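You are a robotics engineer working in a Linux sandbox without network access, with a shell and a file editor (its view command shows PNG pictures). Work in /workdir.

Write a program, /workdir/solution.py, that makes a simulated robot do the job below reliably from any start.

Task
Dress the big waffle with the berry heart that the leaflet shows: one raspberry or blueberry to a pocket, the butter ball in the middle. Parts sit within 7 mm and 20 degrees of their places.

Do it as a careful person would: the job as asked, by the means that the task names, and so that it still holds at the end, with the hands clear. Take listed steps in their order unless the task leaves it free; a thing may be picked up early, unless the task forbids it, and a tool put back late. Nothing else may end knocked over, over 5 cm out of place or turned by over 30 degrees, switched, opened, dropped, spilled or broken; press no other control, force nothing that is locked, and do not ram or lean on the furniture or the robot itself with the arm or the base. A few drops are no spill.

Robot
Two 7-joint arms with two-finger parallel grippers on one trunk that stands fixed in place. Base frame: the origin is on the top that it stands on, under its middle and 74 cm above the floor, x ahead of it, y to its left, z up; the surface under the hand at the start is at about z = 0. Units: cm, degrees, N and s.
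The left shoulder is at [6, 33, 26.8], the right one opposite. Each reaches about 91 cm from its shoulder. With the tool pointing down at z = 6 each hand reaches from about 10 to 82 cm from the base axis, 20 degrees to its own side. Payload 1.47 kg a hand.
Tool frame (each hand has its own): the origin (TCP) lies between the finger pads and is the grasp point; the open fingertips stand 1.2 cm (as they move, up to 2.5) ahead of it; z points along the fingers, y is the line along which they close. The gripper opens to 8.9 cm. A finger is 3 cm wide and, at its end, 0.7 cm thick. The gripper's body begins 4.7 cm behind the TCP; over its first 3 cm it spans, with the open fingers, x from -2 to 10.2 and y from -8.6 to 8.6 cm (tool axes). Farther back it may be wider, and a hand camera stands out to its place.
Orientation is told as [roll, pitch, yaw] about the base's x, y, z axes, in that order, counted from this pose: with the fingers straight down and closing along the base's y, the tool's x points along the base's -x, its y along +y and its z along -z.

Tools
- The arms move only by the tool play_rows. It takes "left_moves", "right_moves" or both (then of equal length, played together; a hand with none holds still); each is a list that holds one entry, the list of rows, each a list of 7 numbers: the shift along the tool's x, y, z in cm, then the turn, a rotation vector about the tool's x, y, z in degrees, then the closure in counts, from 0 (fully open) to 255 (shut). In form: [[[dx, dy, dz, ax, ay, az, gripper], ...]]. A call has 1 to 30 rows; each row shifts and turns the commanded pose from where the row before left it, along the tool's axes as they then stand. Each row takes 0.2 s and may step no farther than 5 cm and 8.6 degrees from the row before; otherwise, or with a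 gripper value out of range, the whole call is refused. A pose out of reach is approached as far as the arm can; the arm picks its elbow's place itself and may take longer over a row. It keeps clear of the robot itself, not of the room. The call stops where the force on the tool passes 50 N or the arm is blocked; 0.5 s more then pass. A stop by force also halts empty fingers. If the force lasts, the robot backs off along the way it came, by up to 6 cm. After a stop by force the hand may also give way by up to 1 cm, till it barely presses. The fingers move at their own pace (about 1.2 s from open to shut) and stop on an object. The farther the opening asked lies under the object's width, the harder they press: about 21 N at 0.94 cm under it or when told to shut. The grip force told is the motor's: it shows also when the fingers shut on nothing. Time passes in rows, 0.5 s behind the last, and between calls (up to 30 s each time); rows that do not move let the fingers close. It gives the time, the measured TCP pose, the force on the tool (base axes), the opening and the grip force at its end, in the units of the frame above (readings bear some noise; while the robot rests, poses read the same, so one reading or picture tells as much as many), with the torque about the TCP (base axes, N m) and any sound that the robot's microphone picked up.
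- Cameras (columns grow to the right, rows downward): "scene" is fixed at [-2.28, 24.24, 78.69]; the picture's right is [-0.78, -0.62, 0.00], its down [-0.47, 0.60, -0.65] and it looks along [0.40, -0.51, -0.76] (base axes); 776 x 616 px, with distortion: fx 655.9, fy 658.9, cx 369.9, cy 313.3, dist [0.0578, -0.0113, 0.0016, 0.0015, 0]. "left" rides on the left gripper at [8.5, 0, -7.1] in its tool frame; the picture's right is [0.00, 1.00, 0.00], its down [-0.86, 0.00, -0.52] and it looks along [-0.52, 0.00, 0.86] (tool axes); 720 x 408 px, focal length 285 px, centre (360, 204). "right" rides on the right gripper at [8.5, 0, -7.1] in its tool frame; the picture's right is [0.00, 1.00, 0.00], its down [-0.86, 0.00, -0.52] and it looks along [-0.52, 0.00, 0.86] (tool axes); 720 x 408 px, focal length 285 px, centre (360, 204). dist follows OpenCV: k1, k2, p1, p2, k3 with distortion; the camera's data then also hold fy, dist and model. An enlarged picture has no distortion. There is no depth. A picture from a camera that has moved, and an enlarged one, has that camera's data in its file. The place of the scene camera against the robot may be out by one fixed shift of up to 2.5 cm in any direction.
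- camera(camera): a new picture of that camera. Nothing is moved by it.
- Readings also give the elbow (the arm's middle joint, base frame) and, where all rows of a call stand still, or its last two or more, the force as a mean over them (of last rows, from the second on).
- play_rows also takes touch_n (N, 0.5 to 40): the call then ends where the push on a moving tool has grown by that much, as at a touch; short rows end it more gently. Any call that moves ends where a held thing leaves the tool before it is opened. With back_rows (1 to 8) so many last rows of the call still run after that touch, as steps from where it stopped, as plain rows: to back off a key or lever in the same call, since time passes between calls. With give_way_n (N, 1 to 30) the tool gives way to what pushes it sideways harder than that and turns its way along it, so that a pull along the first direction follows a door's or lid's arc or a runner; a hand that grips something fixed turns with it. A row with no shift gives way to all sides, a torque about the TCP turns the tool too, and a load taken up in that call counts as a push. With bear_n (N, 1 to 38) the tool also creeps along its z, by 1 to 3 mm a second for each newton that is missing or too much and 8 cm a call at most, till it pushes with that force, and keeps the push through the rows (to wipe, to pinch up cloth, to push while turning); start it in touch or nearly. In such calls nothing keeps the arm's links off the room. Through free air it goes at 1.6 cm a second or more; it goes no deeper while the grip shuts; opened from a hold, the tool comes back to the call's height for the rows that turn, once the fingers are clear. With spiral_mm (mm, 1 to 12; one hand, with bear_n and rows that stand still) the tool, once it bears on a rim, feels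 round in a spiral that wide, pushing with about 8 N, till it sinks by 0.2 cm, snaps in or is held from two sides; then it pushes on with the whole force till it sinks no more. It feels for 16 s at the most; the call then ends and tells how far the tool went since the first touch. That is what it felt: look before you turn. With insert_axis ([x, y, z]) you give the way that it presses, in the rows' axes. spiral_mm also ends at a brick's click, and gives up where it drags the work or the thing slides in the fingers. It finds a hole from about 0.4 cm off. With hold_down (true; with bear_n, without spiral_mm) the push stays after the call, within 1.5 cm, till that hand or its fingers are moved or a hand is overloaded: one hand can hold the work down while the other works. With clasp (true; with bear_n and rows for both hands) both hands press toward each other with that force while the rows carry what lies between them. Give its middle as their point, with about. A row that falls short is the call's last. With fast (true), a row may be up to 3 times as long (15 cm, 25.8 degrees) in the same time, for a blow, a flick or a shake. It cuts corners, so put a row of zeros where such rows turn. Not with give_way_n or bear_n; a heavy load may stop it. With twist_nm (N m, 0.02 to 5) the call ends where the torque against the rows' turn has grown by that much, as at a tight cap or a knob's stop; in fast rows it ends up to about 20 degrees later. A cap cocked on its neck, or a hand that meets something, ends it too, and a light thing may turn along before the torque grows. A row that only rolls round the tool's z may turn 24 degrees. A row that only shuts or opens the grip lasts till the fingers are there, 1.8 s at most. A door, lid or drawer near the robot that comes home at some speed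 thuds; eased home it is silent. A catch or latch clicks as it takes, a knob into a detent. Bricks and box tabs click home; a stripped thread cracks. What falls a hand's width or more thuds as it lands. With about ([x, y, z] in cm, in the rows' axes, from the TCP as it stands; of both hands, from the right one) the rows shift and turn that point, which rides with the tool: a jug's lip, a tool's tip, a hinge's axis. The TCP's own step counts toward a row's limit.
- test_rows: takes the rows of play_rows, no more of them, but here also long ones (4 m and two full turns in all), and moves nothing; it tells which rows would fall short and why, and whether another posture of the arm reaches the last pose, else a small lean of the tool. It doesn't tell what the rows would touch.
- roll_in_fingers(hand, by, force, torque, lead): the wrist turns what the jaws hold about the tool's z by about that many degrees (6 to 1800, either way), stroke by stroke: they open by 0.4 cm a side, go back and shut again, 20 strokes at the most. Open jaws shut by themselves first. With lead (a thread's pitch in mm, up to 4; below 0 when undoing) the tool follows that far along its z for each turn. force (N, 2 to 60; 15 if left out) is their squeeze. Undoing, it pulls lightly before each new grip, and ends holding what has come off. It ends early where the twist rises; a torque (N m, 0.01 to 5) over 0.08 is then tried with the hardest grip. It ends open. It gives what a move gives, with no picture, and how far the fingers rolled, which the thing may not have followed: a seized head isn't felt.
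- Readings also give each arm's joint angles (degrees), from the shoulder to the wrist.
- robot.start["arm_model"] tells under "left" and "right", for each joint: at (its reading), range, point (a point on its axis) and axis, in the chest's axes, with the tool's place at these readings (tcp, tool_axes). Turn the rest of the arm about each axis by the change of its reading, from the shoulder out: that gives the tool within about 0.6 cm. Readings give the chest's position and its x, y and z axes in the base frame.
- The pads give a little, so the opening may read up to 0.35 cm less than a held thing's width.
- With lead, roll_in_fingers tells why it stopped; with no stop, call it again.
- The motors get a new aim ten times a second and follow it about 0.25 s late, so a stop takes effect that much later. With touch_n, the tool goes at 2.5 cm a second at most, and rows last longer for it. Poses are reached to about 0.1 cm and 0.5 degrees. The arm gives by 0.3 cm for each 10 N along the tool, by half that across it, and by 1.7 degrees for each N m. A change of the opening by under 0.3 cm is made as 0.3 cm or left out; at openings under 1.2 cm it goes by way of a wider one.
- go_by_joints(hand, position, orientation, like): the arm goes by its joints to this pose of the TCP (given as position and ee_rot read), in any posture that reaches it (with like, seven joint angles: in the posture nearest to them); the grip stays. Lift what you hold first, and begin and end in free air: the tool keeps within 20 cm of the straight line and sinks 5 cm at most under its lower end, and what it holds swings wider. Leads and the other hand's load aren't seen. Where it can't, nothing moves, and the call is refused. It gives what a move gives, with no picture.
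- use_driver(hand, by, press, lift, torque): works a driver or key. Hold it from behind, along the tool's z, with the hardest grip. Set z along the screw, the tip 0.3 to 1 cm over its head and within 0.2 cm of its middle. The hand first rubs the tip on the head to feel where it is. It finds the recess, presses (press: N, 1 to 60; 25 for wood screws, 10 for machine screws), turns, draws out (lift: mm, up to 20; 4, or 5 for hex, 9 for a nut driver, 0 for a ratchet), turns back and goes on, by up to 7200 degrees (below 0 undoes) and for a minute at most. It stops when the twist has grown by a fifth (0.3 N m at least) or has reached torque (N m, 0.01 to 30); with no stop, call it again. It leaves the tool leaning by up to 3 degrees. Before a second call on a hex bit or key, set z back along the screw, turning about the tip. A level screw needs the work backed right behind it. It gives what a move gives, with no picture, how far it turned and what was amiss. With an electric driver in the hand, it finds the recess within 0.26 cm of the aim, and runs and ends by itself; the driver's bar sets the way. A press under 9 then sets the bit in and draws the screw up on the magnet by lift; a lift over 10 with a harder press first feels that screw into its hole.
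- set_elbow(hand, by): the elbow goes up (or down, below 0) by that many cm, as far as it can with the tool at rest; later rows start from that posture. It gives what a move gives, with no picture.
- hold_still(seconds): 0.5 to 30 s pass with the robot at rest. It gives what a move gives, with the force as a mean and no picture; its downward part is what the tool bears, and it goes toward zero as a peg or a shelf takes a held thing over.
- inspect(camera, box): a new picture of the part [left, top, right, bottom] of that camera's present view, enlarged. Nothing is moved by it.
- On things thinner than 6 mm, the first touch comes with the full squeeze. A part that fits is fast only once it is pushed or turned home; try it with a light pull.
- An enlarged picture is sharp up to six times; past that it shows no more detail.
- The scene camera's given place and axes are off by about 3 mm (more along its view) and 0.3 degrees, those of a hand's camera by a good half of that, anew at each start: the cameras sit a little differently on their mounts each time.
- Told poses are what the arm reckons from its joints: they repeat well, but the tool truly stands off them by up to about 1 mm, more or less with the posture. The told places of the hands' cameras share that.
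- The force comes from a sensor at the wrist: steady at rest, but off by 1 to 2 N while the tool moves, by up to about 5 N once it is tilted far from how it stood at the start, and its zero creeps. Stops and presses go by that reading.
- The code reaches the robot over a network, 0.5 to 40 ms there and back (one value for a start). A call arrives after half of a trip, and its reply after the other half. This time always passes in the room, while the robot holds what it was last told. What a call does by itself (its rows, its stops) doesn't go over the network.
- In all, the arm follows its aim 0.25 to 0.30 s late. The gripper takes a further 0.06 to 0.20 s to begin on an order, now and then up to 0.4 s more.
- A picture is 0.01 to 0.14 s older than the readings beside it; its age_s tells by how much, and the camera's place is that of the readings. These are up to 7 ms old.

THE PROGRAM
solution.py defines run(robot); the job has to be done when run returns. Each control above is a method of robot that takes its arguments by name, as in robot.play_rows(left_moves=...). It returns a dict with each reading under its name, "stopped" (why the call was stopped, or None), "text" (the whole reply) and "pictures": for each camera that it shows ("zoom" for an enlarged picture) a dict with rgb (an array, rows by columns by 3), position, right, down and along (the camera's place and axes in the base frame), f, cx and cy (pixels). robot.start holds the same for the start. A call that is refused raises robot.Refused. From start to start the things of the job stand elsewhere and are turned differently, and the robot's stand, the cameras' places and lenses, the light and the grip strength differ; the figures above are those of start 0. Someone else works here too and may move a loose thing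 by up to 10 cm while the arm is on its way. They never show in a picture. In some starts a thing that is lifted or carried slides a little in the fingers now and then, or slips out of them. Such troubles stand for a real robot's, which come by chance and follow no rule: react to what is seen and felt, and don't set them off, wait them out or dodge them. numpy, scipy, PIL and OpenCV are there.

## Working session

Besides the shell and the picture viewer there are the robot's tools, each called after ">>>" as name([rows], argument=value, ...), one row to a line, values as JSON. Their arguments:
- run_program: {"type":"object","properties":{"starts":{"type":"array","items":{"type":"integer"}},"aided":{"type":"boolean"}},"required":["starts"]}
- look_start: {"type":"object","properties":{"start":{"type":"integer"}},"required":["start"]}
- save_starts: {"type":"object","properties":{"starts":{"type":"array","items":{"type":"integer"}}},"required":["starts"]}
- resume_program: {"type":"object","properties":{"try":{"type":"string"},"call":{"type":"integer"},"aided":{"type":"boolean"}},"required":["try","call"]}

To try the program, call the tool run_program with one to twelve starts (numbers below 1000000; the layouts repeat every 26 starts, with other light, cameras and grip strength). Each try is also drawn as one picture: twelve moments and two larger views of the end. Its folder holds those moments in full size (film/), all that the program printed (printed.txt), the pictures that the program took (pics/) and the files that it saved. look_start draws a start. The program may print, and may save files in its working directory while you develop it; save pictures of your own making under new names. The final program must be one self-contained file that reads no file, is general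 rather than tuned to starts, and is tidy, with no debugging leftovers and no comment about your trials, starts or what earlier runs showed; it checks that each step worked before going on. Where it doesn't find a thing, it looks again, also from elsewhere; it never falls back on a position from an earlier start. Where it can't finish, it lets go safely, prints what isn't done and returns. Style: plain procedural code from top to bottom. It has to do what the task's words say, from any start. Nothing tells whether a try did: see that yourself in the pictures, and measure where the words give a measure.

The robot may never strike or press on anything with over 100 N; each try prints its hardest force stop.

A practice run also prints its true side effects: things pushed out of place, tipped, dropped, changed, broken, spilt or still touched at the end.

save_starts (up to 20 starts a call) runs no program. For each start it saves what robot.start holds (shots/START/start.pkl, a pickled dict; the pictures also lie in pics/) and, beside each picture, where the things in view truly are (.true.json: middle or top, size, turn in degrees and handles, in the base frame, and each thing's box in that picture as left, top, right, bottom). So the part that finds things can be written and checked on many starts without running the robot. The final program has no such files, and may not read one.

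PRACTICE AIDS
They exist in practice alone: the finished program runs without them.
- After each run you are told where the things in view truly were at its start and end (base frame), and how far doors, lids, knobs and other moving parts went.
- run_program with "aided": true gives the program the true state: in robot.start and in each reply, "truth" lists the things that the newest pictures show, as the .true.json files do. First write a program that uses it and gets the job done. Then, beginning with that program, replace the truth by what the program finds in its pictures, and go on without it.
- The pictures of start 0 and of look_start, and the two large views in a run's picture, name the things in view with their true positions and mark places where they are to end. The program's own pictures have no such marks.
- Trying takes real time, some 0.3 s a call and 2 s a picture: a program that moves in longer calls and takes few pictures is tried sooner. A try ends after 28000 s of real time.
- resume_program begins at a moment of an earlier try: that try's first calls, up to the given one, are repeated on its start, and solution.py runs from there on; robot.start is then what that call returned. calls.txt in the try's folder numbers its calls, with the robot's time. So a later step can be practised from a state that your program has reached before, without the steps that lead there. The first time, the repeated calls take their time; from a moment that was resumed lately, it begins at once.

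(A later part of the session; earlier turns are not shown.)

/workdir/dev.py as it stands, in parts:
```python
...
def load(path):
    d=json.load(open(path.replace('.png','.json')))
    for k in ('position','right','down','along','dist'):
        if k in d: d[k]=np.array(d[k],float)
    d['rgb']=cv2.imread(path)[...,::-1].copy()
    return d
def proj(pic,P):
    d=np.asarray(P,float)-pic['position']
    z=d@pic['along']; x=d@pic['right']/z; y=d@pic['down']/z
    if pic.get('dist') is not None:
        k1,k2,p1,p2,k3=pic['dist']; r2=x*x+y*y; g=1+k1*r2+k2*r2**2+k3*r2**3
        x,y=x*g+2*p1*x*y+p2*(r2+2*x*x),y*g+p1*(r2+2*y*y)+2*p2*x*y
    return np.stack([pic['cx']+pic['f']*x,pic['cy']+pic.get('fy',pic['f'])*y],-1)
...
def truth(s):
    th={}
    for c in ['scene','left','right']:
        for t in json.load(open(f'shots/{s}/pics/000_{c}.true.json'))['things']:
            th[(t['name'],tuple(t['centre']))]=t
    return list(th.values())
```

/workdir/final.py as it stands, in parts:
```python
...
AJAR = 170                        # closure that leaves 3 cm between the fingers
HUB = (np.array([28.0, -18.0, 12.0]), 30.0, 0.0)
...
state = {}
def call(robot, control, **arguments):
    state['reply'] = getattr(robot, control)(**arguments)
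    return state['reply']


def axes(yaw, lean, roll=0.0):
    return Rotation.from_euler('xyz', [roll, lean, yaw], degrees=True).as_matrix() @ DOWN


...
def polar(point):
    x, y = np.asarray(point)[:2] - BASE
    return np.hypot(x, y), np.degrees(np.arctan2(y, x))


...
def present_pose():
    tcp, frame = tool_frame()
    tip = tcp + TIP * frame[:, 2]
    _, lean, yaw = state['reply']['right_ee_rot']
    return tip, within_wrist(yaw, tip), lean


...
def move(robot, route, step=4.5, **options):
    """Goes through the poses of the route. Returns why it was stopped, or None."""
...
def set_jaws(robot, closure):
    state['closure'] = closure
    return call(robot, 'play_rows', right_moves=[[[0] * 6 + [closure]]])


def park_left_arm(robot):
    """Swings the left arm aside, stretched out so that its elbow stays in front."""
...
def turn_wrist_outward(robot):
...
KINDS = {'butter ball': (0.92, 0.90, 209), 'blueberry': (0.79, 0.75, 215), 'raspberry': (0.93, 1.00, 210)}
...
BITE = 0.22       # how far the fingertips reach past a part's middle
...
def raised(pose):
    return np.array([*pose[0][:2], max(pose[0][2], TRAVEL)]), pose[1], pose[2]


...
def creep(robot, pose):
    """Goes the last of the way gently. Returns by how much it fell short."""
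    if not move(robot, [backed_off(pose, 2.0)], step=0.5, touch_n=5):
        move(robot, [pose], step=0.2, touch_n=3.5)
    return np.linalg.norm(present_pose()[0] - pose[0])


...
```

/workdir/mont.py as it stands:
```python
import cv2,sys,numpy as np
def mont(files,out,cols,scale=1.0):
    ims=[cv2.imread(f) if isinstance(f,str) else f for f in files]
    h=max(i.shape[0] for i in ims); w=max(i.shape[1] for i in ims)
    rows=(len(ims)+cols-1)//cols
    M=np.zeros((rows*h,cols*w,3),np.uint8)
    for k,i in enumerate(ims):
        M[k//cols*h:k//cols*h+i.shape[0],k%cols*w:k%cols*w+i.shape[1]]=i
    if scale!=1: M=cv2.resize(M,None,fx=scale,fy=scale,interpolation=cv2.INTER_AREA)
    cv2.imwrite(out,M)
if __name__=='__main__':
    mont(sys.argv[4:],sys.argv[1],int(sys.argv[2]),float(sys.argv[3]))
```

```bash
cd /workdir && awk '$2>117 && $2<134' runs/018_start120/calls.txt | grep -v test_rows; cat > crops.py <<'E'
import pickle,glob,sys
from dev import *
def pics(d):
    L=pickle.load(open(d+'/log.pkl','rb'))
    fs=sorted([f for f in glob.glob(d+'/pics/*.png') if not f.split('/')[-1].startswith('000')],key=lambda f:int(f.split('/')[-1].split('_')[0]))
    return list(zip(fs,L))
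def crop(f,P,h=40,s=4):
    p=load(f); u=proj(p,P).round().astype(int)
    im=cv2.copyMakeBorder(p['rgb'][...,::-1],h,h,h,h,0)[u[1]:u[1]+2*h,u[0]:u[0]+2*h]
    return cv2.resize(im,None,fx=s,fy=s,interpolation=cv2.INTER_CUBIC)
E
python3 - <<'E'
from crops import *
out=[]
for f,l in pics('runs/018_start120'):
    P=l[2]['right_position']
    if np.hypot(P[0]-25,P[1]-11)<3 and l[2]['clock']<260:
        t=min(l[1],key=lambda t:np.hypot(t['centre'][0]-25,t['centre'][1]-11.5)); print(f,l[2],t)
        out.append(np.clip(crop(f,t['centre']).astype(float)*1.5,0,255).astype(np.uint8))
mont(out,'v/m.png',4)
E
```

```text
85 117.7 s play_rows
86 117.7 s camera
89 121.3 s play_rows
90 121.3 s camera
92 124.1 s play_rows
93 126.9 s play_rows
94 128.1 s play_rows
95 129.4 s play_rows
98 132.4 s play_rows
99 133.6 s play_rows
runs/018_start120/pics/110_right.png {'right_position': [25.54, 11.51, 10.1], 'right_ee_rot': [0.3, 0.1, -7.7], 'right_opening': 2.92, 'clock': 121.3} {'name': 'blueberry', 'centre': [25.0, 11.8, 1.2], 'size': [1.7, 1.6, 1.5], 'yaw': -106.0, 'tilt': 0, 'foot_top_z': [0.4, 1.9]}
runs/018_start120/pics/146_right.png {'right_position': [25.77, 11.57, 10.13], 'right_ee_rot': [0.3, 0.1, -7.9], 'right_opening': 2.95, 'clock': 164.7} {'name': 'blueberry', 'centre': [25.1, 11.6, 1.2], 'size': [1.7, 1.6, 1.5], 'yaw': -122.0, 'tilt': 0, 'foot_top_z': [0.4, 1.9]}
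runs/018_start120/pics/157_right.png {'right_position': [25.66, 11.03, 9.96], 'right_ee_rot': [0.0, 0.0, -23.0], 'right_opening': 2.95, 'clock': 176.3} {'name': 'blueberry', 'centre': [25.1, 11.4, 1.2], 'size': [1.7, 1.6, 1.5], 'yaw': -119.0, 'tilt': 0, 'foot_top_z': [0.4, 1.9]}
runs/018_start120/pics/168_right.png {'right_position': [25.13, 11.46, 9.99], 'right_ee_rot': [0.0, 0.0, -8.4], 'right_opening': 2.95, 'clock': 187.6} {'name': 'blueberry', 'centre': [25.1, 11.4, 1.2], 'size': [1.7, 1.6, 1.5], 'yaw': -119.0, 'tilt': 0, 'foot_top_z': [0.4, 1.9]}
runs/018_start120/pics/202_right.png {'right_position': [25.66, 10.81, 9.86], 'right_ee_rot': [-0.1, 0.1, -23.0], 'right_opening': 2.95, 'clock': 231.5} {'name': 'blueberry', 'centre': [25.1, 11.4, 1.2], 'size': [1.7, 1.6, 1.5], 'yaw': -118.0, 'tilt': 0, 'foot_top_z': [0.4, 1.9]}
runs/018_start120/pics/212_right.png {'right_position': [25.8, 10.89, 9.99], 'right_ee_rot': [-0.1, -0.1, -8.4], 'right_opening': 2.95, 'clock': 243.0} {'name': 'blueberry', 'centre': [24.9, 11.1, 1.2], 'size': [1.7, 1.6, 1.5], 'yaw': -121.0, 'tilt': 0, 'foot_top_z': [0.4, 1.9]}
runs/018_start120/pics/223_right.png {'right_position': [24.94, 11.12, 9.95], 'right_ee_rot': [0.2, 0.2, -8.6], 'right_opening': 2.95, 'clock': 254.2} {'name': 'blueberry', 'centre': [24.9, 11.1, 1.2], 'size': [1.7, 1.6, 1.5], 'yaw': -121.0, 'tilt': 0, 'foot_top_z': [0.4, 1.9]}
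```

View /workdir/v/m.png

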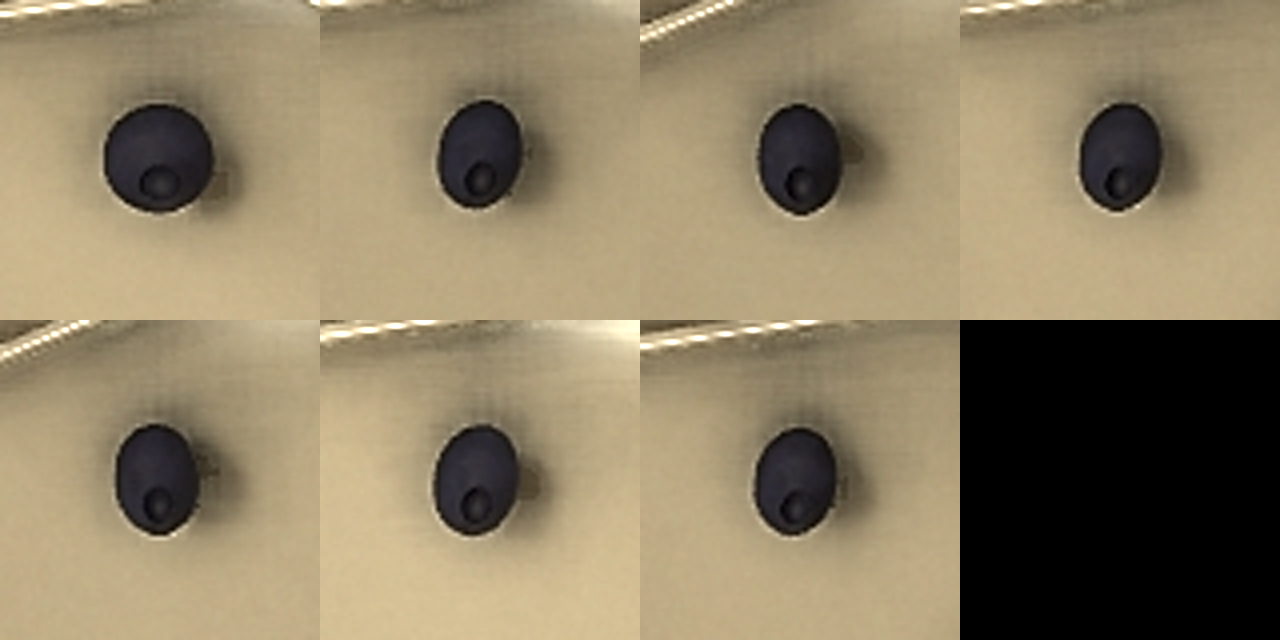

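```bash
cd /workdir && python3 - <<'E'
from dev import *
import collections,glob
C=collections.Counter()
for d in glob.glob('shots/*'):
    for t in truth(d.split('/')[1]):
        if t['name'] in('raspberry','blueberry','butter ball'): C[(t['name'],tuple(t['size']),t['tilt'])]+=1
print(C)
E
grep -h "PICK" runs/016_start0/printed.txt runs/018*/log.txt | awk '{for(i=1;i<=NF;i++) if($i=="gf") print $3,$(i+1),$(i+3)}' | sort | tr '\n' ';'
cat final.py > solution.py; cat >> solution.py <<'E'

def run(robot):
    state.update(reply=robot.start, closure=AJAR)
    for g in (207,209,210,211,211,212,212,213,213,214,214,215,215):
        set_jaws(robot, g-14)
        r=set_jaws(robot,g); a=(r['right_opening'],r['right_grip_force'])
        r=call(robot,'hold_still',seconds=0.5)
        print(g,a,r['right_opening'],r['right_grip_force'],r['right_force'],r['clock'])
    print(r['text'])
E
```

```text
Counter({('raspberry', (1.9, 1.8, 2.0), 0): 256, ('blueberry', (1.7, 1.6, 1.5), 0): 125, ('butter ball', (1.9, 1.8, 1.8), 0): 25, ('raspberry', (1.9, 1.8, 2.0), 3): 1})
blueberry 0.0 2.95;blueberry 0.0 2.95;blueberry 0.0 2.95;blueberry 0.0 3.0;blueberry 0.0 3.0;blueberry 0.0 3.0;blueberry 0.0 3.0;blueberry 0.1 1.99;blueberry 0.1 2.95;blueberry 0.1 2.95;blueberry 0.1 3.0;blueberry 0.1 3.0;blueberry 0.1 3.0;blueberry 0.2 2.95;blueberry 0.2 2.95;blueberry 1.0 1.55;blueberry 2.5 1.55;blueberry 3.1 1.58;blueberry 3.9 1.55;blueberry 4.0 1.58;blueberry 4.1 1.55;blueberry 4.1 1.58;blueberry 4.2 1.58;blueberry 4.8 1.55;blueberry 5.3 1.55;blueberry 5.4 1.51;butter 3.4 1.8;butter 3.6 1.82;butter 4.3 1.81;raspberry 0.1 2.97;raspberry 2.0 1.68;raspberry 2.0 1.68;raspberry 2.0 1.75;raspberry 2.1 1.68;raspberry 2.6 1.68;raspberry 2.8 1.72;raspberry 3.0 1.72;raspberry 3.0 1.75;raspberry 3.2 1.72;raspberry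 5.0 1.75;
```

>>> resume_program(try="018_start120", call=93, aided=true)

```text
start 120: the program ran to its end; ended at 167 s after 39 calls; force stops 0; side effects: heart blueberry broken; picture: runs/019_start120/film.png
truly, at the start (base frame, cm): raspberry middle [11.2, 1.2, 1.0], turned 84.0 degrees; raspberry middle [50.3, 8.5, 1.4], turned 112.0 degrees; raspberry middle [50.2, -11.1, 1.0], turned 173.0 degrees; blueberry middle [51.1, 2.2, 1.2], turned -127.0 degrees; raspberry middle [30.4, -4.3, 1.0], turned -115.0 degrees; blueberry middle [46.6, 6.1, 1.2], turned 146.0 degrees; raspberry middle [44.5, 2.4, 1.4], turned -176.0 degrees; raspberry middle [17.4, 10.7, 1.0], turned -64.0 degrees; blueberry middle [25.0, 11.8, 1.2], turned -106.0 degrees; butter ball middle [52.0, -3.1, 0.9], turned 85.0 degrees; blueberry middle [46.8, -5.1, 0.8], turned 57.0 degrees; raspberry middle [37.0, -3.7, 1.0], turned -132.0 degrees; raspberry middle [14.2, -10.8, 1.0], turned 107.0 degrees; blueberry middle [26.1, 7.6, 1.2], turned 106.0 degrees; raspberry middle [41.9, -2.9, 1.0], turned 65.0 degrees; raspberry middle [42.5, 8.8, 1.4], turned 8.0 degrees
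truly, at the end (base frame, cm): raspberry middle [11.2, 1.2, 1.0], turned 84.0 degrees; raspberry middle [50.3, 8.5, 1.4], turned 112.0 degrees; raspberry middle [50.2, -11.1, 1.0], turned 173.0 degrees; blueberry middle [51.1, 2.2, 1.2], turned -127.0 degrees; raspberry middle [30.4, -4.3, 1.0], turned -115.0 degrees; blueberry middle [46.6, 6.1, 1.2], turned 146.0 degrees; raspberry middle [44.5, 2.4, 1.4], turned -176.0 degrees; raspberry middle [17.4, 10.7, 1.0], turned -64.0 degrees; blueberry middle [24.9, 11.6, 1.2], turned -109.0 degrees; butter ball middle [35.8, -21.1, 3.3], turned 80.0 degrees; blueberry middle [35.8, -18.2, 3.2], turned -10.0 degrees; raspberry middle [37.0, -3.7, 1.0], turned -132.0 degrees; raspberry middle [14.2, -10.8, 1.0], turned 107.0 degrees; blueberry middle [35.8, -23.7, 3.2], turned 46.0 degrees; raspberry middle [41.9, -2.9, 1.0], turned 65.0 degrees; raspberry middle [42.5, 8.8, 1.4], turned 8.0 degrees
207 (1.65, 0.3) 1.65 0.3 [-0.2, 0.1, 0.1] 129.9
209 (1.6, 1.3) 1.6 1.2 [-0.3, -0.2, 0.2] 132.9
210 (1.65, 0.3) 1.65 1.0 [-0.3, 0.1, 0.2] 135.9
211 (1.6, 1.9) 1.6 1.6 [-0.2, 0.0, 0.2] 139.2
211 (1.52, 10.7) 1.52 0.0 [-0.1, 0.1, 0.0] 142.2
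212 (1.52, 0.0) 1.52 0.2 [0.0, 0.0, 0.0] 145.2
212 (1.52, 0.1) 1.52 0.0 [-0.2, 0.2, -0.3] 148.2
213 (1.52, 0.0) 1.52 0.0 [0.1, 0.2, -0.2] 151.2
213 (1.52, 0.1) 1.52 0.1 [0.1, -0.1, -0.1] 154.2
214 (1.4, 0.1) 1.4 0.1 [0.0, 0.0, -0.1] 157.4
214 (1.4, 0.1) 1.4 0.0 [0.1, -0.1, -0.2] 160.4
215 (1.4, 0.0) 1.4 0.1 [0.1, -0.1, -0.1] 163.6
215 (1.4, 0.0) 1.4 0.1 [-0.1, -0.1, 0.1] 166.6
clock: 166.6
left_position: [45.92, 41.98, 37.46]
left_ee_rot: [-0.1, -0.2, 50.0]
left_force: [-0.8, 0.0, 0.0]
left_mean force: [-0.73, -0.14, 0.05]
left_wrist_torque: [0.0, -0.14, 0.0]
left_opening: 8.88
left_grip_force: 0.2
left_joint angles: [42.8, -19.9, -45.0, 106.1, -14.0, 88.1, -130.0]
left_elbow: [3.83, 40.09, 55.6]
right_position: [25.67, 11.52, 3.42]
right_ee_rot: [0.1, 0.1, -7.7]
right_force: [-0.1, -0.1, 0.1]
right_mean force: [-0.01, 0.0, 0.0]
right_wrist_torque: [0.01, -0.01, 0.02]
right_opening: 1.4
right_grip_force: 0.1
right_joint angles: [42.5, 52.0, 41.0, 85.6, 141.9, -56.8, 101.5]
right_elbow: [22.5, -13.21, 41.7]
chest position: [-0.02, -0.01, 26.81]
chest axes: [[1.0, 0.0, 0.0], [0.0, 1.0, 0.0], [0.0, 0.0, 1.0]]
```

```bash
cd /workdir && cat final.py > solution.py; cat >> solution.py <<'E'

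def run(robot):
    state.update(reply=robot.start, closure=AJAR)
    T=robot.start['truth']
    out=open('log.txt','w')
    def P(*a): print(*a,file=out,flush=True)
    park_left_arm(robot); turn_wrist_outward(robot)
    move(robot,[HUB])
    for back in (170,-10,-14,-20):
        L=[]
        for g in range(205,219):
            set_jaws(robot, back if back>0 else g+back)
            o=state['reply']['right_opening']
            L.append('%d:%.2f>%.2f'%(g,o,set_jaws(robot,g)['right_opening']))
        P('free',back,' '.join(L))
    n=0
    for t in T:
        c=np.array(t['centre'])
        if t['name'] not in KINDS or not 18<polar(c)[0]<46 or c[0]>46: continue
        if min(np.linalg.norm(c-u['centre']) for u in T if u is not t)<3.9: continue
        set_jaws(robot,AJAR)
        g=(c-[0,0,BITE],0,0)
        move(robot,[raised(present_pose()),raised(g)]); creep(robot,g)
        g0=KINDS[t['name']][2]
        seq=[[(g0-4,170)]*5+[(g0-2,170)]*5+[(g0,170)]*5+[(g0+3,170)]*3+[(g0+6,170)]*3,[(g,g-14) for g in range(g0-8,g0+4) for _ in (0,1)]][n%2]; n+=1
        L=[]
        for g,b in seq:
            set_jaws(robot,b); r=set_jaws(robot,g)
            L.append('%d:%.2f/%.1f'%(g,r['right_opening'],r['right_grip_force']))
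        P(t['name'],t['yaw'],seq[0][1],' '.join(L))
        set_jaws(robot,AJAR)
    move(robot,[raised(present_pose())])
E
```

```text
(no output)
```

>>> run_program(starts=[0], aided=true)

```text
start 0: the program ran to its end; ended at 658 s after 569 calls; force stops 0; side effects: heart raspberry broken; heart raspberry broken; heart raspberry broken; heart raspberry broken; picture: runs/020_start0/film.png
truly, at the start (base frame, cm): raspberry middle [30.7, -9.3, 1.4], turned -169.0 degrees; raspberry middle [36.4, -7.5, 1.4], turned 130.0 degrees; raspberry middle [43.9, -12.8, 1.4], turned -148.0 degrees; blueberry middle [47.8, -25.8, 0.8], turned 51.0 degrees; raspberry middle [19.2, -30.5, 1.0], turned 38.0 degrees; blueberry middle [11.4, -0.7, 0.8], turned 92.0 degrees; raspberry middle [37.4, -25.5, 1.0], turned 162.0 degrees; raspberry middle [50.5, -31.7, 1.0], turned 103.0 degrees; blueberry middle [30.1, -15.8, 1.2], turned 19.0 degrees; butter ball middle [50.1, -8.4, 1.3], turned 136.0 degrees; blueberry middle [41.4, -25.2, 0.8], turned 12.0 degrees; raspberry middle [26.2, -17.5, 1.4], turned 85.0 degrees; raspberry middle [16.9, -9.0, 1.0], turned 85.0 degrees; blueberry middle [40.3, -12.3, 1.2], turned -44.0 degrees; raspberry middle [30.2, -24.3, 1.0], turned 12.0 degrees; raspberry middle [50.5, -12.8, 1.4], turned -162.0 degrees
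truly, at the end (base frame, cm): raspberry middle [30.7, -9.2, 1.4], turned -172.0 degrees; raspberry middle [36.4, -7.5, 1.4], turned 132.0 degrees; raspberry middle [43.9, -12.8, 1.4], turned -148.0 degrees; blueberry middle [47.8, -25.8, 0.8], turned 51.0 degrees; raspberry middle [19.2, -30.5, 1.0], turned 38.0 degrees; blueberry middle [11.4, -0.7, 0.8], turned 92.0 degrees; raspberry middle [37.4, -25.5, 1.0], turned 162.0 degrees; raspberry middle [50.5, -31.7, 1.0], turned 103.0 degrees; blueberry middle [30.1, -15.7, 1.2], turned 19.0 degrees; butter ball middle [50.1, -8.4, 1.3], turned 136.0 degrees; blueberry middle [41.3, -25.2, 0.8], turned 10.0 degrees; raspberry middle [26.2, -17.5, 1.4], turned 85.0 degrees; raspberry middle [16.9, -9.0, 1.0], turned 84.0 degrees; blueberry middle [40.3, -12.3, 1.2], turned -44.0 degrees; raspberry middle [30.2, -24.2, 1.0], turned 10.0 degrees; raspberry middle [50.5, -12.8, 1.4], turned -162.0 degrees
```

```bash
cd /workdir && cat runs/020*/log.txt
```

```text
free 170 205:2.97>1.75 206:2.97>1.68 207:2.97>1.68 208:2.97>1.68 209:2.97>1.55 210:2.97>1.55 211:2.97>1.55 212:2.97>1.49 213:2.97>1.49 214:2.97>1.49 215:2.97>1.35 216:2.97>1.35 217:2.97>1.29 218:2.97>1.29
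free -10 205:2.08>1.75 206:2.08>1.68 207:1.95>1.68 208:1.95>1.68 209:1.95>1.55 210:1.88>1.55 211:1.88>1.55 212:1.88>1.49 213:1.75>1.49 214:1.75>1.49 215:1.75>1.35 216:1.68>1.35 217:1.68>1.35 218:1.68>1.29
free -14 205:2.28>1.75 206:2.15>1.68 207:2.15>1.68 208:2.15>1.68 209:2.08>1.55 210:2.08>1.55 211:1.95>1.55 212:1.95>1.49 213:1.95>1.49 214:1.88>1.49 215:1.88>1.35 216:1.88>1.35 217:1.75>1.35 218:1.75>1.29
free -20 205:2.48>1.75 206:2.38>1.68 207:2.38>1.68 208:2.38>1.68 209:2.28>1.55 210:2.28>1.55 211:2.28>1.55 212:2.15>1.49 213:2.15>1.49 214:2.15>1.49 215:2.08>1.35 216:2.08>1.35 217:1.95>1.35 218:1.95>1.29
raspberry -169.0 170 206:1.75/1.9 206:1.82/1.2 206:1.72/0.8 206:1.75/0.6 206:1.75/0.2 208:2.44/0.8 208:1.68/0.5 208:1.72/0.1 208:1.65/1.0 208:1.68/0.5 210:1.65/1.9 210:1.65/1.9 210:1.58/0.2 210:1.65/1.1 210:1.58/1.4 213:1.58/1.6 213:1.58/1.7 213:1.58/2.2 216:1.55/3.1 216:1.55/3.4 216:1.55/3.8
raspberry 130.0 188 202:1.85/0.7 202:1.85/0.5 203:1.88/0.3 203:1.85/1.1 204:1.85/0.7 204:1.82/0.6 205:1.82/1.5 205:2.21/0.0 206:1.75/1.5 206:1.75/1.4 207:1.75/2.2 207:1.75/2.0 208:1.75/2.8 208:1.75/2.3 209:1.75/1.7 209:1.75/2.3 210:1.72/3.0 210:1.75/2.6 211:1.72/3.8 211:1.72/2.1 212:1.72/2.9 212:1.68/3.3 213:1.68/4.2 213:1.65/3.8
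blueberry 92.0 170 211:1.52/0.1 211:1.52/0.1 211:1.52/0.1 211:1.52/0.0 211:1.52/0.1 213:1.52/0.1 213:1.52/0.0 213:1.52/0.0 213:1.52/0.0 213:1.52/0.1 215:1.39/0.0 215:1.39/0.0 215:1.39/0.1 215:1.39/0.1 215:1.39/0.0 218:1.32/0.0 218:1.32/0.1 218:1.32/0.1 221:1.19/0.1 221:1.19/0.0 221:1.19/0.0
raspberry 162.0 188 202:1.85/0.3 202:1.85/0.5 203:1.88/0.2 203:1.85/1.1 204:1.68/11.3 204:1.75/0.1 205:1.75/0.0 205:1.75/0.0 206:1.68/0.0 206:1.68/0.0 207:1.68/0.0 207:1.68/0.1 208:1.68/0.0 208:1.68/0.1 209:1.55/0.2 209:1.55/0.1 210:1.55/0.0 210:1.55/0.1 211:1.55/0.2 211:1.55/0.0 212:1.49/0.0 212:1.49/0.0 213:1.49/0.1 213:1.49/0.0
blueberry 19.0 170 211:1.65/2.6 211:1.65/2.0 211:1.65/2.1 211:1.65/2.1 211:1.65/1.5 213:1.65/2.1 213:1.65/2.0 213:1.65/2.1 213:1.65/2.2 213:1.65/2.5 215:1.58/3.5 215:1.58/3.8 215:1.58/4.3 215:1.58/4.3 215:1.58/4.4 218:1.58/5.6 218:1.58/4.5 218:1.58/5.5 221:1.55/6.3 221:1.55/6.4 221:1.55/6.5
blueberry 12.0 193 207:1.68/0.0 207:1.68/0.1 208:1.65/0.4 208:1.68/0.2 209:1.65/0.8 209:1.68/0.6 210:1.65/0.9 210:1.65/1.8 211:1.65/2.4 211:1.65/2.0 212:1.65/1.8 212:1.65/1.5 213:1.65/1.5 213:1.65/2.4 214:1.58/3.2 214:1.58/2.4 215:1.58/3.7 215:1.58/3.9 216:1.58/4.1 216:1.58/4.3 217:1.58/4.2 217:1.58/4.0 218:1.55/5.5 218:1.55/4.4
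raspberry 85.0 170 206:1.82/1.1 206:1.75/2.0 206:1.75/1.7 206:1.39/18.1 206:1.65/0.0 208:1.65/0.1 208:1.65/0.0 208:1.65/0.1 208:1.65/0.0 208:1.65/0.2 210:1.55/0.0 210:1.55/0.2 210:1.55/0.2 210:1.55/0.0 210:1.55/0.0 213:1.45/0.1 213:1.45/0.2 213:1.45/0.1 216:1.35/0.1 216:1.35/0.1 216:1.35/0.1
raspberry 85.0 188 202:1.88/0.3 202:1.88/0.0 203:1.85/0.9 203:1.85/0.5 204:1.82/0.9 204:1.85/1.3 205:1.82/0.9 205:2.44/0.9 206:1.72/0.1 206:1.72/0.1 207:1.68/0.3 207:1.68/0.1 208:1.68/0.0 208:1.68/0.2 209:1.58/1.3 209:1.65/0.1 210:1.58/0.6 210:1.65/0.5 211:1.58/1.0 211:1.49/11.2 212:1.49/0.1 212:1.49/0.0 213:1.49/0.2 213:1.49/0.2
raspberry 12.0 170 206:1.75/1.8 206:1.75/1.7 206:1.75/1.5 206:1.75/0.3 206:1.72/1.1 208:1.68/1.4 208:1.65/6.6 208:1.65/0.1 208:1.65/0.1 208:1.65/0.0 210:1.52/0.1 210:1.52/0.2 210:1.52/0.0 210:1.52/0.1 210:1.52/0.1 213:1.45/0.1 213:1.45/0.1 213:1.45/0.0 216:1.35/0.7 216:1.35/0.2 216:1.35/0.1
```

```bash
cd /workdir && cat final.py > solution.py; cat >> solution.py <<'E'

def run(robot):
    state.update(reply=robot.start, closure=AJAR)
    for g in (215,)*6+(218,)*6+(221,)*3+(224,227,230,233,236,239,242):
        r=set_jaws(robot,g); a=(r['right_opening'],r['right_grip_force'])
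        r=call(robot,'hold_still',seconds=0.5)
        print(g,a,r['right_opening'],r['right_grip_force'],end='; ')
        set_jaws(robot, AJAR)
E
```

```text
(no output)
```

>>> resume_program(try="018_start120", call=93, aided=true)

```text
start 120: the program ran to its end; ended at 203 s after 66 calls; force stops 0; side effects: heart blueberry broken; picture: runs/021_start120/film.png
truly, at the start (base frame, cm): raspberry middle [11.2, 1.2, 1.0], turned 84.0 degrees; raspberry middle [50.3, 8.5, 1.4], turned 112.0 degrees; raspberry middle [50.2, -11.1, 1.0], turned 173.0 degrees; blueberry middle [51.1, 2.2, 1.2], turned -127.0 degrees; raspberry middle [30.4, -4.3, 1.0], turned -115.0 degrees; blueberry middle [46.6, 6.1, 1.2], turned 146.0 degrees; raspberry middle [44.5, 2.4, 1.4], turned -176.0 degrees; raspberry middle [17.4, 10.7, 1.0], turned -64.0 degrees; blueberry middle [25.0, 11.8, 1.2], turned -106.0 degrees; butter ball middle [52.0, -3.1, 0.9], turned 85.0 degrees; blueberry middle [46.8, -5.1, 0.8], turned 57.0 degrees; raspberry middle [37.0, -3.7, 1.0], turned -132.0 degrees; raspberry middle [14.2, -10.8, 1.0], turned 107.0 degrees; blueberry middle [26.1, 7.6, 1.2], turned 106.0 degrees; raspberry middle [41.9, -2.9, 1.0], turned 65.0 degrees; raspberry middle [42.5, 8.8, 1.4], turned 8.0 degrees
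truly, at the end (base frame, cm): raspberry middle [11.2, 1.2, 1.0], turned 84.0 degrees; blueberry middle [51.1, 2.2, 1.2], turned -127.0 degrees; raspberry middle [30.4, -4.3, 1.0], turned -115.0 degrees; raspberry middle [17.4, 10.7, 1.0], turned -64.0 degrees; blueberry middle [25.0, 11.6, 1.2], turned -114.0 degrees; butter ball middle [35.8, -21.1, 3.3], turned 80.0 degrees; blueberry middle [35.8, -18.2, 3.2], turned -10.0 degrees; raspberry middle [37.0, -3.7, 1.0], turned -132.0 degrees; raspberry middle [14.2, -10.8, 1.0], turned 107.0 degrees; blueberry middle [35.8, -23.7, 3.2], turned 46.0 degrees; mini mould middle [24.8, 20.4, 0.7], turned -90.0 degrees; mini mould middle [33.3, 20.4, 0.7], turned -90.0 degrees; fruit dish middle [37.8, 7.9, 0.6], turned -90.0 degrees; mini mould middle [24.8, 28.8, 0.7], turned -90.0 degrees; mini mould middle [41.8, 20.4, 0.7], turned -90.0 degrees; mini mould middle [33.3, 28.8, 0.7], turned -90.0 degrees
215 (1.52, 9.0) 2.33 0.1; 215 (1.4, 0.0) 1.4 0.0; 215 (1.4, 0.1) 1.4 0.1; 215 (1.4, 0.1) 1.4 0.1; 215 (1.4, 0.0) 1.4 0.0; 215 (1.4, 0.0) 1.4 0.0; 218 (1.27, 0.1) 1.27 0.1; 218 (1.27, 0.1) 1.27 0.0; 218 (1.27, 0.1) 1.27 0.1; 218 (1.27, 0.1) 1.27 0.1; 218 (1.27, 0.1) 1.27 0.1; 218 (1.27, 0.1) 1.27 0.0; 221 (1.25, 1.1) 1.25 1.1; 221 (1.25, 0.4) 1.25 1.0; 221 (1.2, 1.7) 1.2 1.1; 224 (1.2, 1.7) 2.0 0.1; 227 (1.05, 1.3) 1.05 1.5; 230 (0.95, 2.4) 0.95 2.1; 233 (0.95, 5.4) 0.95 4.9; 236 (0.85, 14.5) 0.85 13.9; 239 (0.85, 8.1) 0.85 7.3; 242 (0.72, 18.5) 0.72 18.5;
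```

```bash
cd /workdir && cat final.py > solution.py; cat >> solution.py <<'E'

def run(robot):
    state.update(reply=robot.start, closure=AJAR)
    for g in (219,)*8+(221,)*4+(224,224,227,227,230,230,233,236,239,242):
        r=set_jaws(robot,g); a=(r['right_opening'],r['right_grip_force'])
        r=call(robot,'hold_still',seconds=0.5)
        print(g,a,r['right_opening'],r['right_grip_force'],end='; ')
        set_jaws(robot, AJAR)
E
```

```text
(no output)
```

>>> resume_program(try="018_start120", call=93, aided=true)

```text
start 120: the program ran to its end; ended at 208 s after 66 calls; force stops 0; side effects: heart blueberry broken; picture: runs/022_start120/film.png
truly, at the start (base frame, cm): raspberry middle [11.2, 1.2, 1.0], turned 84.0 degrees; raspberry middle [50.3, 8.5, 1.4], turned 112.0 degrees; raspberry middle [50.2, -11.1, 1.0], turned 173.0 degrees; blueberry middle [51.1, 2.2, 1.2], turned -127.0 degrees; raspberry middle [30.4, -4.3, 1.0], turned -115.0 degrees; blueberry middle [46.6, 6.1, 1.2], turned 146.0 degrees; raspberry middle [44.5, 2.4, 1.4], turned -176.0 degrees; raspberry middle [17.4, 10.7, 1.0], turned -64.0 degrees; blueberry middle [25.0, 11.8, 1.2], turned -106.0 degrees; butter ball middle [52.0, -3.1, 0.9], turned 85.0 degrees; blueberry middle [46.8, -5.1, 0.8], turned 57.0 degrees; raspberry middle [37.0, -3.7, 1.0], turned -132.0 degrees; raspberry middle [14.2, -10.8, 1.0], turned 107.0 degrees; blueberry middle [26.1, 7.6, 1.2], turned 106.0 degrees; raspberry middle [41.9, -2.9, 1.0], turned 65.0 degrees; raspberry middle [42.5, 8.8, 1.4], turned 8.0 degrees
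truly, at the end (base frame, cm): raspberry middle [11.2, 1.2, 1.0], turned 84.0 degrees; raspberry middle [50.3, 8.5, 1.4], turned 112.0 degrees; blueberry middle [51.1, 2.2, 1.2], turned -127.0 degrees; raspberry middle [30.4, -4.3, 1.0], turned -115.0 degrees; raspberry middle [17.4, 10.7, 1.0], turned -64.0 degrees; blueberry middle [24.9, 11.6, 1.2], turned -116.0 degrees; butter ball middle [35.8, -21.1, 3.3], turned 80.0 degrees; blueberry middle [35.8, -18.2, 3.2], turned -10.0 degrees; raspberry middle [37.0, -3.7, 1.0], turned -132.0 degrees; raspberry middle [14.2, -10.8, 1.0], turned 107.0 degrees; blueberry middle [35.8, -23.7, 3.2], turned 46.0 degrees; mini mould middle [24.8, 20.4, 0.7], turned -90.0 degrees; mini mould middle [33.3, 20.4, 0.7], turned -90.0 degrees; fruit dish middle [37.8, 7.9, 0.6], turned -90.0 degrees; mini mould middle [24.8, 28.8, 0.7], turned -90.0 degrees; mini mould middle [41.8, 20.4, 0.7], turned -90.0 degrees
219 (1.48, 4.7) 1.48 5.4; 219 (1.48, 5.3) 1.48 5.5; 219 (1.48, 4.9) 1.48 5.0; 219 (1.48, 5.4) 1.48 6.1; 219 (1.48, 5.5) 1.48 5.6; 219 (1.48, 5.3) 1.48 6.3; 219 (1.48, 5.5) 1.48 5.7; 219 (1.48, 5.6) 1.48 6.1; 221 (1.45, 6.7) 1.45 6.8; 221 (1.4, 6.5) 1.4 6.7; 221 (1.4, 6.5) 1.4 6.0; 221 (1.4, 5.8) 1.4 5.6; 224 (1.35, 7.3) 1.35 7.4; 224 (1.35, 7.3) 1.35 7.1; 227 (1.25, 9.0) 1.25 9.0; 227 (1.25, 6.6) 1.25 6.8; 230 (1.2, 9.9) 1.2 9.5; 230 (1.2, 9.9) 1.2 9.6; 233 (1.12, 11.2) 1.12 10.6; 236 (1.0, 11.3) 1.0 11.2; 239 (0.88, 13.2) 0.88 13.4; 242 (0.75, 15.7) 0.75 15.2;
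```

```bash
cd /workdir && cat final.py > solution.py; cat >> solution.py <<'E'

def run(robot):
    state.update(reply=robot.start, closure=AJAR)
    out=open('log.txt','w')
    def P(*a): print(*a,file=out,flush=True)
    T={tuple(t['centre']):t for t in robot.start['truth']}
    park_left_arm(robot); turn_wrist_outward(robot)
    move(robot,[HUB])
    T.update({tuple(t['centre']):t for t in robot.camera(camera='scene')['truth']})
    T=[t for t in T.values() if t['name'] in KINDS]
    rng=np.random.default_rng(int(abs(T[0]['yaw'])))
    G={'raspberry':[212,214,216,218,220],'blueberry':[215,217,219,221],'butter ball':[211,213,215]}
    n={k:int(rng.integers(5)) for k in G}
    for t in T:
        c=np.array(t['centre']); k=t['name']
        if not 17<polar(c)[0]<50 or c[0]>47 or c[0]<10: continue
        if min(np.linalg.norm(c-u['centre']) for u in T if u is not t)<3.8: continue
        g=G[k][n[k]%len(G[k])]; n[k]+=1
        set_jaws(robot,AJAR)
        pose=(c-[0,0,BITE],-50,0)
        move(robot,[raised(present_pose()),raised(pose)])
        if creep(robot,pose)>0.3: continue
        L=[]
        for i in range(12):
            yaw=-50+i*8
            d=axes(yaw,0)@[rng.uniform(-.7,.7),(-1)**i*rng.uniform(0,.25),0]
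            move(robot,[(c-[0,0,BITE]+d,yaw,0)],step=1)
            r=set_jaws(robot,g); a=r['right_opening'],r['right_grip_force']
            r=call(robot,'play_rows',right_moves=[[[0]*6+[g]]*6])
            L.append('%.2f/%.1f/%.1f'%(*a,r['right_grip_force']))
            set_jaws(robot,AJAR)
        P(k[:4],g,' '.join(L))
    move(robot,[raised(present_pose())])
E
```

```text
(no output)
```

>>> run_program(starts=[0,115,120,2], aided=true)

```text
start 0: the program ran to its end; ended at 657 s after 479 calls; force stops 0; side effects: heart raspberry broken; heart raspberry broken; picture: runs/023_start0/film.png
truly, at the start (base frame, cm): raspberry middle [30.7, -9.3, 1.4], turned -169.0 degrees; raspberry middle [36.4, -7.5, 1.4], turned 130.0 degrees; raspberry middle [43.9, -12.8, 1.4], turned -148.0 degrees; blueberry middle [47.8, -25.8, 0.8], turned 51.0 degrees; raspberry middle [19.2, -30.5, 1.0], turned 38.0 degrees; blueberry middle [11.4, -0.7, 0.8], turned 92.0 degrees; raspberry middle [37.4, -25.5, 1.0], turned 162.0 degrees; raspberry middle [50.5, -31.7, 1.0], turned 103.0 degrees; blueberry middle [30.1, -15.8, 1.2], turned 19.0 degrees; butter ball middle [50.1, -8.4, 1.3], turned 136.0 degrees; blueberry middle [41.4, -25.2, 0.8], turned 12.0 degrees; raspberry middle [26.2, -17.5, 1.4], turned 85.0 degrees; raspberry middle [16.9, -9.0, 1.0], turned 85.0 degrees; blueberry middle [40.3, -12.3, 1.2], turned -44.0 degrees; raspberry middle [30.2, -24.3, 1.0], turned 12.0 degrees; raspberry middle [50.5, -12.8, 1.4], turned -162.0 degrees
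truly, at the end (base frame, cm): raspberry middle [30.8, -9.4, 1.4], turned -137.0 degrees; raspberry middle [36.4, -7.6, 1.4], turned 139.0 degrees; raspberry middle [43.9, -12.8, 1.4], turned -148.0 degrees; blueberry middle [47.8, -25.8, 0.8], turned 51.0 degrees; raspberry middle [19.2, -30.5, 1.0], turned 38.0 degrees; blueberry middle [11.3, -0.9, 0.8], turned 98.0 degrees; raspberry middle [37.4, -25.5, 1.0], turned 170.0 degrees; raspberry middle [50.5, -31.7, 1.0], turned 103.0 degrees; blueberry middle [30.2, -16.0, 1.2], turned 26.0 degrees; butter ball middle [50.1, -8.4, 1.3], turned 135.0 degrees; blueberry middle [41.4, -25.3, 0.8], turned 17.0 degrees; raspberry middle [26.2, -17.6, 1.4], turned 98.0 degrees; raspberry middle [17.1, -9.2, 1.0], turned 93.0 degrees; blueberry middle [40.3, -12.3, 1.2], turned -44.0 degrees; raspberry middle [30.4, -24.5, 1.0], turned 33.0 degrees; raspberry middle [50.5, -12.8, 1.4], turned -162.0 degrees

start 115: the program ran to its end; ended at 665 s after 443 calls; force stops 0; side effects: heart raspberry broken; heart raspberry broken; heart blueberry broken; heart raspberry broken; heart raspberry broken; picture: runs/023_start115/film.png
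truly, at the start (base frame, cm): raspberry middle [25.5, -6.1, 1.4], turned -11.0 degrees; raspberry middle [39.1, -6.4, 1.4], turned -116.0 degrees; raspberry middle [40.3, -2.7, 1.4], turned -2.0 degrees; blueberry middle [26.6, -1.5, 1.2], turned 93.0 degrees; raspberry middle [13.2, -3.1, 1.0], turned 128.0 degrees; blueberry middle [44.9, -2.7, 1.2], turned -54.0 degrees; raspberry middle [14.7, -24.1, 1.0], turned 4.0 degrees; raspberry middle [9.2, -20.4, 1.0], turned -98.0 degrees; blueberry middle [36.6, -21.2, 0.8], turned 80.0 degrees; butter ball middle [40.4, -12.7, 1.3], turned -100.0 degrees; blueberry middle [14.9, -30.8, 0.8], turned 30.0 degrees; raspberry middle [19.8, -3.0, 1.4], turned 39.0 degrees; raspberry middle [0.4, -16.2, 1.0], turned -41.0 degrees; blueberry middle [29.4, -17.9, 0.8], turned -1.0 degrees; raspberry middle [46.5, -25.7, 1.0], turned 26.0 degrees; raspberry middle [40.7, -18.9, 1.0], turned -89.0 degrees
truly, at the end (base frame, cm): raspberry middle [24.0, -8.3, 1.4], turned 17.0 degrees; raspberry middle [37.7, -8.1, 1.4], turned -91.0 degrees; raspberry middle [32.3, -4.8, 1.4], turned 2.0 degrees; blueberry middle [25.6, -2.5, 1.2], turned 118.0 degrees; raspberry middle [13.2, -3.1, 1.0], turned 128.0 degrees; blueberry middle [43.1, -3.8, 1.2], turned -51.0 degrees; raspberry middle [14.7, -24.1, 1.0], turned 4.0 degrees; raspberry middle [9.2, -20.4, 1.0], turned -98.0 degrees; blueberry middle [36.6, -21.2, 0.8], turned 82.0 degrees; butter ball middle [39.1, -14.1, 1.3], turned -97.0 degrees; blueberry middle [14.9, -30.8, 0.8], turned 30.0 degrees; raspberry middle [17.5, -6.1, 1.4], turned 42.0 degrees; raspberry middle [0.4, -16.2, 1.0], turned -41.0 degrees; blueberry middle [29.4, -17.9, 0.8], turned -1.0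 degrees; raspberry middle [46.6, -25.8, 1.0], turned 45.0 degrees; raspberry middle [40.7, -19.0, 1.0], turned -67.0 degrees

start 120: the program ran to its end; ended at 631 s after 433 calls; force stops 0; side effects: heart raspberry broken; heart blueberry broken; heart raspberry broken; heart raspberry broken; picture: runs/023_start120/film.png
truly, at the start (base frame, cm): raspberry middle [11.2, 1.2, 1.0], turned 84.0 degrees; raspberry middle [50.3, 8.5, 1.4], turned 112.0 degrees; raspberry middle [50.2, -11.1, 1.0], turned 173.0 degrees; blueberry middle [51.1, 2.2, 1.2], turned -127.0 degrees; raspberry middle [30.4, -4.3, 1.0], turned -115.0 degrees; blueberry middle [46.6, 6.1, 1.2], turned 146.0 degrees; raspberry middle [44.5, 2.4, 1.4], turned -176.0 degrees; raspberry middle [17.4, 10.7, 1.0], turned -64.0 degrees; blueberry middle [25.0, 11.8, 1.2], turned -106.0 degrees; butter ball middle [52.0, -3.1, 0.9], turned 85.0 degrees; blueberry middle [46.8, -5.1, 0.8], turned 57.0 degrees; raspberry middle [37.0, -3.7, 1.0], turned -132.0 degrees; raspberry middle [14.2, -10.8, 1.0], turned 107.0 degrees; blueberry middle [26.1, 7.6, 1.2], turned 106.0 degrees; raspberry middle [41.9, -2.9, 1.0], turned 65.0 degrees; raspberry middle [42.5, 8.8, 1.4], turned 8.0 degrees
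truly, at the end (base frame, cm): raspberry middle [11.2, 1.2, 1.0], turned 96.0 degrees; raspberry middle [51.6, 8.9, 1.4], turned 108.0 degrees; raspberry middle [50.2, -11.1, 1.0], turned 173.0 degrees; blueberry middle [51.9, 2.6, 1.2], turned -131.0 degrees; raspberry middle [30.6, -4.4, 1.0], turned -64.0 degrees; blueberry middle [47.7, 6.8, 1.2], turned 142.0 degrees; raspberry middle [45.4, 3.2, 1.4], turned -180.0 degrees; raspberry middle [17.5, 10.7, 1.0], turned -60.0 degrees; blueberry middle [25.5, 12.0, 1.2], turned -65.0 degrees; butter ball middle [52.0, -3.1, 0.9], turned 85.0 degrees; blueberry middle [47.0, -5.2, 0.8], turned 71.0 degrees; raspberry middle [37.1, -3.8, 1.0], turned -117.0 degrees; raspberry middle [14.4, -11.0, 1.0], turned 116.0 degrees; blueberry middle [27.9, 9.8, 1.2], turned 96.0 degrees; raspberry middle [42.0, -3.0, 1.0], turned 116.0 degrees; raspberry middle [43.8, 9.8, 1.4], turned 4.0 degrees

start 2: the program ran to its end; ended at 826 s after 583 calls; force stops 0; side effects: heart raspberry broken; heart raspberry broken; heart raspberry broken; heart raspberry broken; heart raspberry broken; heart raspberry broken; picture: runs/023_start2/film.png
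truly, at the start (base frame, cm): raspberry middle [35.0, -14.0, 1.0], turned -152.0 degrees; raspberry middle [40.2, -6.0, 1.4], turned -115.0 degrees; raspberry middle [34.1, -4.5, 1.4], turned -30.0 degrees; blueberry middle [40.2, 1.0, 1.2], turned -23.0 degrees; raspberry middle [26.9, -6.1, 1.4], turned -104.0 degrees; blueberry middle [50.5, 1.4, 1.2], turned -105.0 degrees; raspberry middle [14.7, -13.3, 1.0], turned 118.0 degrees; raspberry middle [51.1, -23.3, 1.0], turned -69.0 degrees; blueberry middle [8.0, -11.4, 0.8], turned -150.0 degrees; butter ball middle [52.1, -8.0, 1.3], turned -162.0 degrees; blueberry middle [44.4, -5.3, 1.2], turned -70.0 degrees; raspberry middle [18.0, -23.4, 1.0], turned 117.0 degrees; raspberry middle [46.8, -15.5, 1.0], turned -58.0 degrees; blueberry middle [30.1, -2.6, 1.2], turned -31.0 degrees; raspberry middle [10.2, -3.5, 1.0], turned 146.0 degrees; raspberry middle [19.5, -13.6, 1.0], turned 12.0 degrees
truly, at the end (base frame, cm): raspberry middle [35.1, -14.2, 1.0], turned -128.0 degrees; raspberry middle [34.6, -0.4, 1.4], turned -110.0 degrees; raspberry middle [34.3, -4.7, 1.4], turned -12.0 degrees; blueberry middle [40.2, 0.9, 1.2], turned -16.0 degrees; raspberry middle [27.0, -6.2, 1.4], turned -94.0 degrees; blueberry middle [50.5, 1.4, 1.2], turned -105.0 degrees; raspberry middle [14.8, -13.4, 1.0], turned 128.0 degrees; raspberry middle [51.1, -23.3, 1.0], turned -69.0 degrees; blueberry middle [8.0, -11.4, 0.8], turned -150.0 degrees; butter ball middle [52.1, -8.0, 1.3], turned -162.0 degrees; blueberry middle [44.5, -5.4, 1.2], turned -57.0 degrees; raspberry middle [18.0, -23.4, 1.0], turned 117.0 degrees; raspberry middle [46.8, -15.6, 1.0], turned -19.0 degrees; blueberry middle [30.2, -2.6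, 1.2], turned -28.0 degrees; raspberry middle [10.1, -3.5, 1.0], turned 145.0 degrees; raspberry middle [19.5, -13.6, 1.0], turned 37.0 degrees
```

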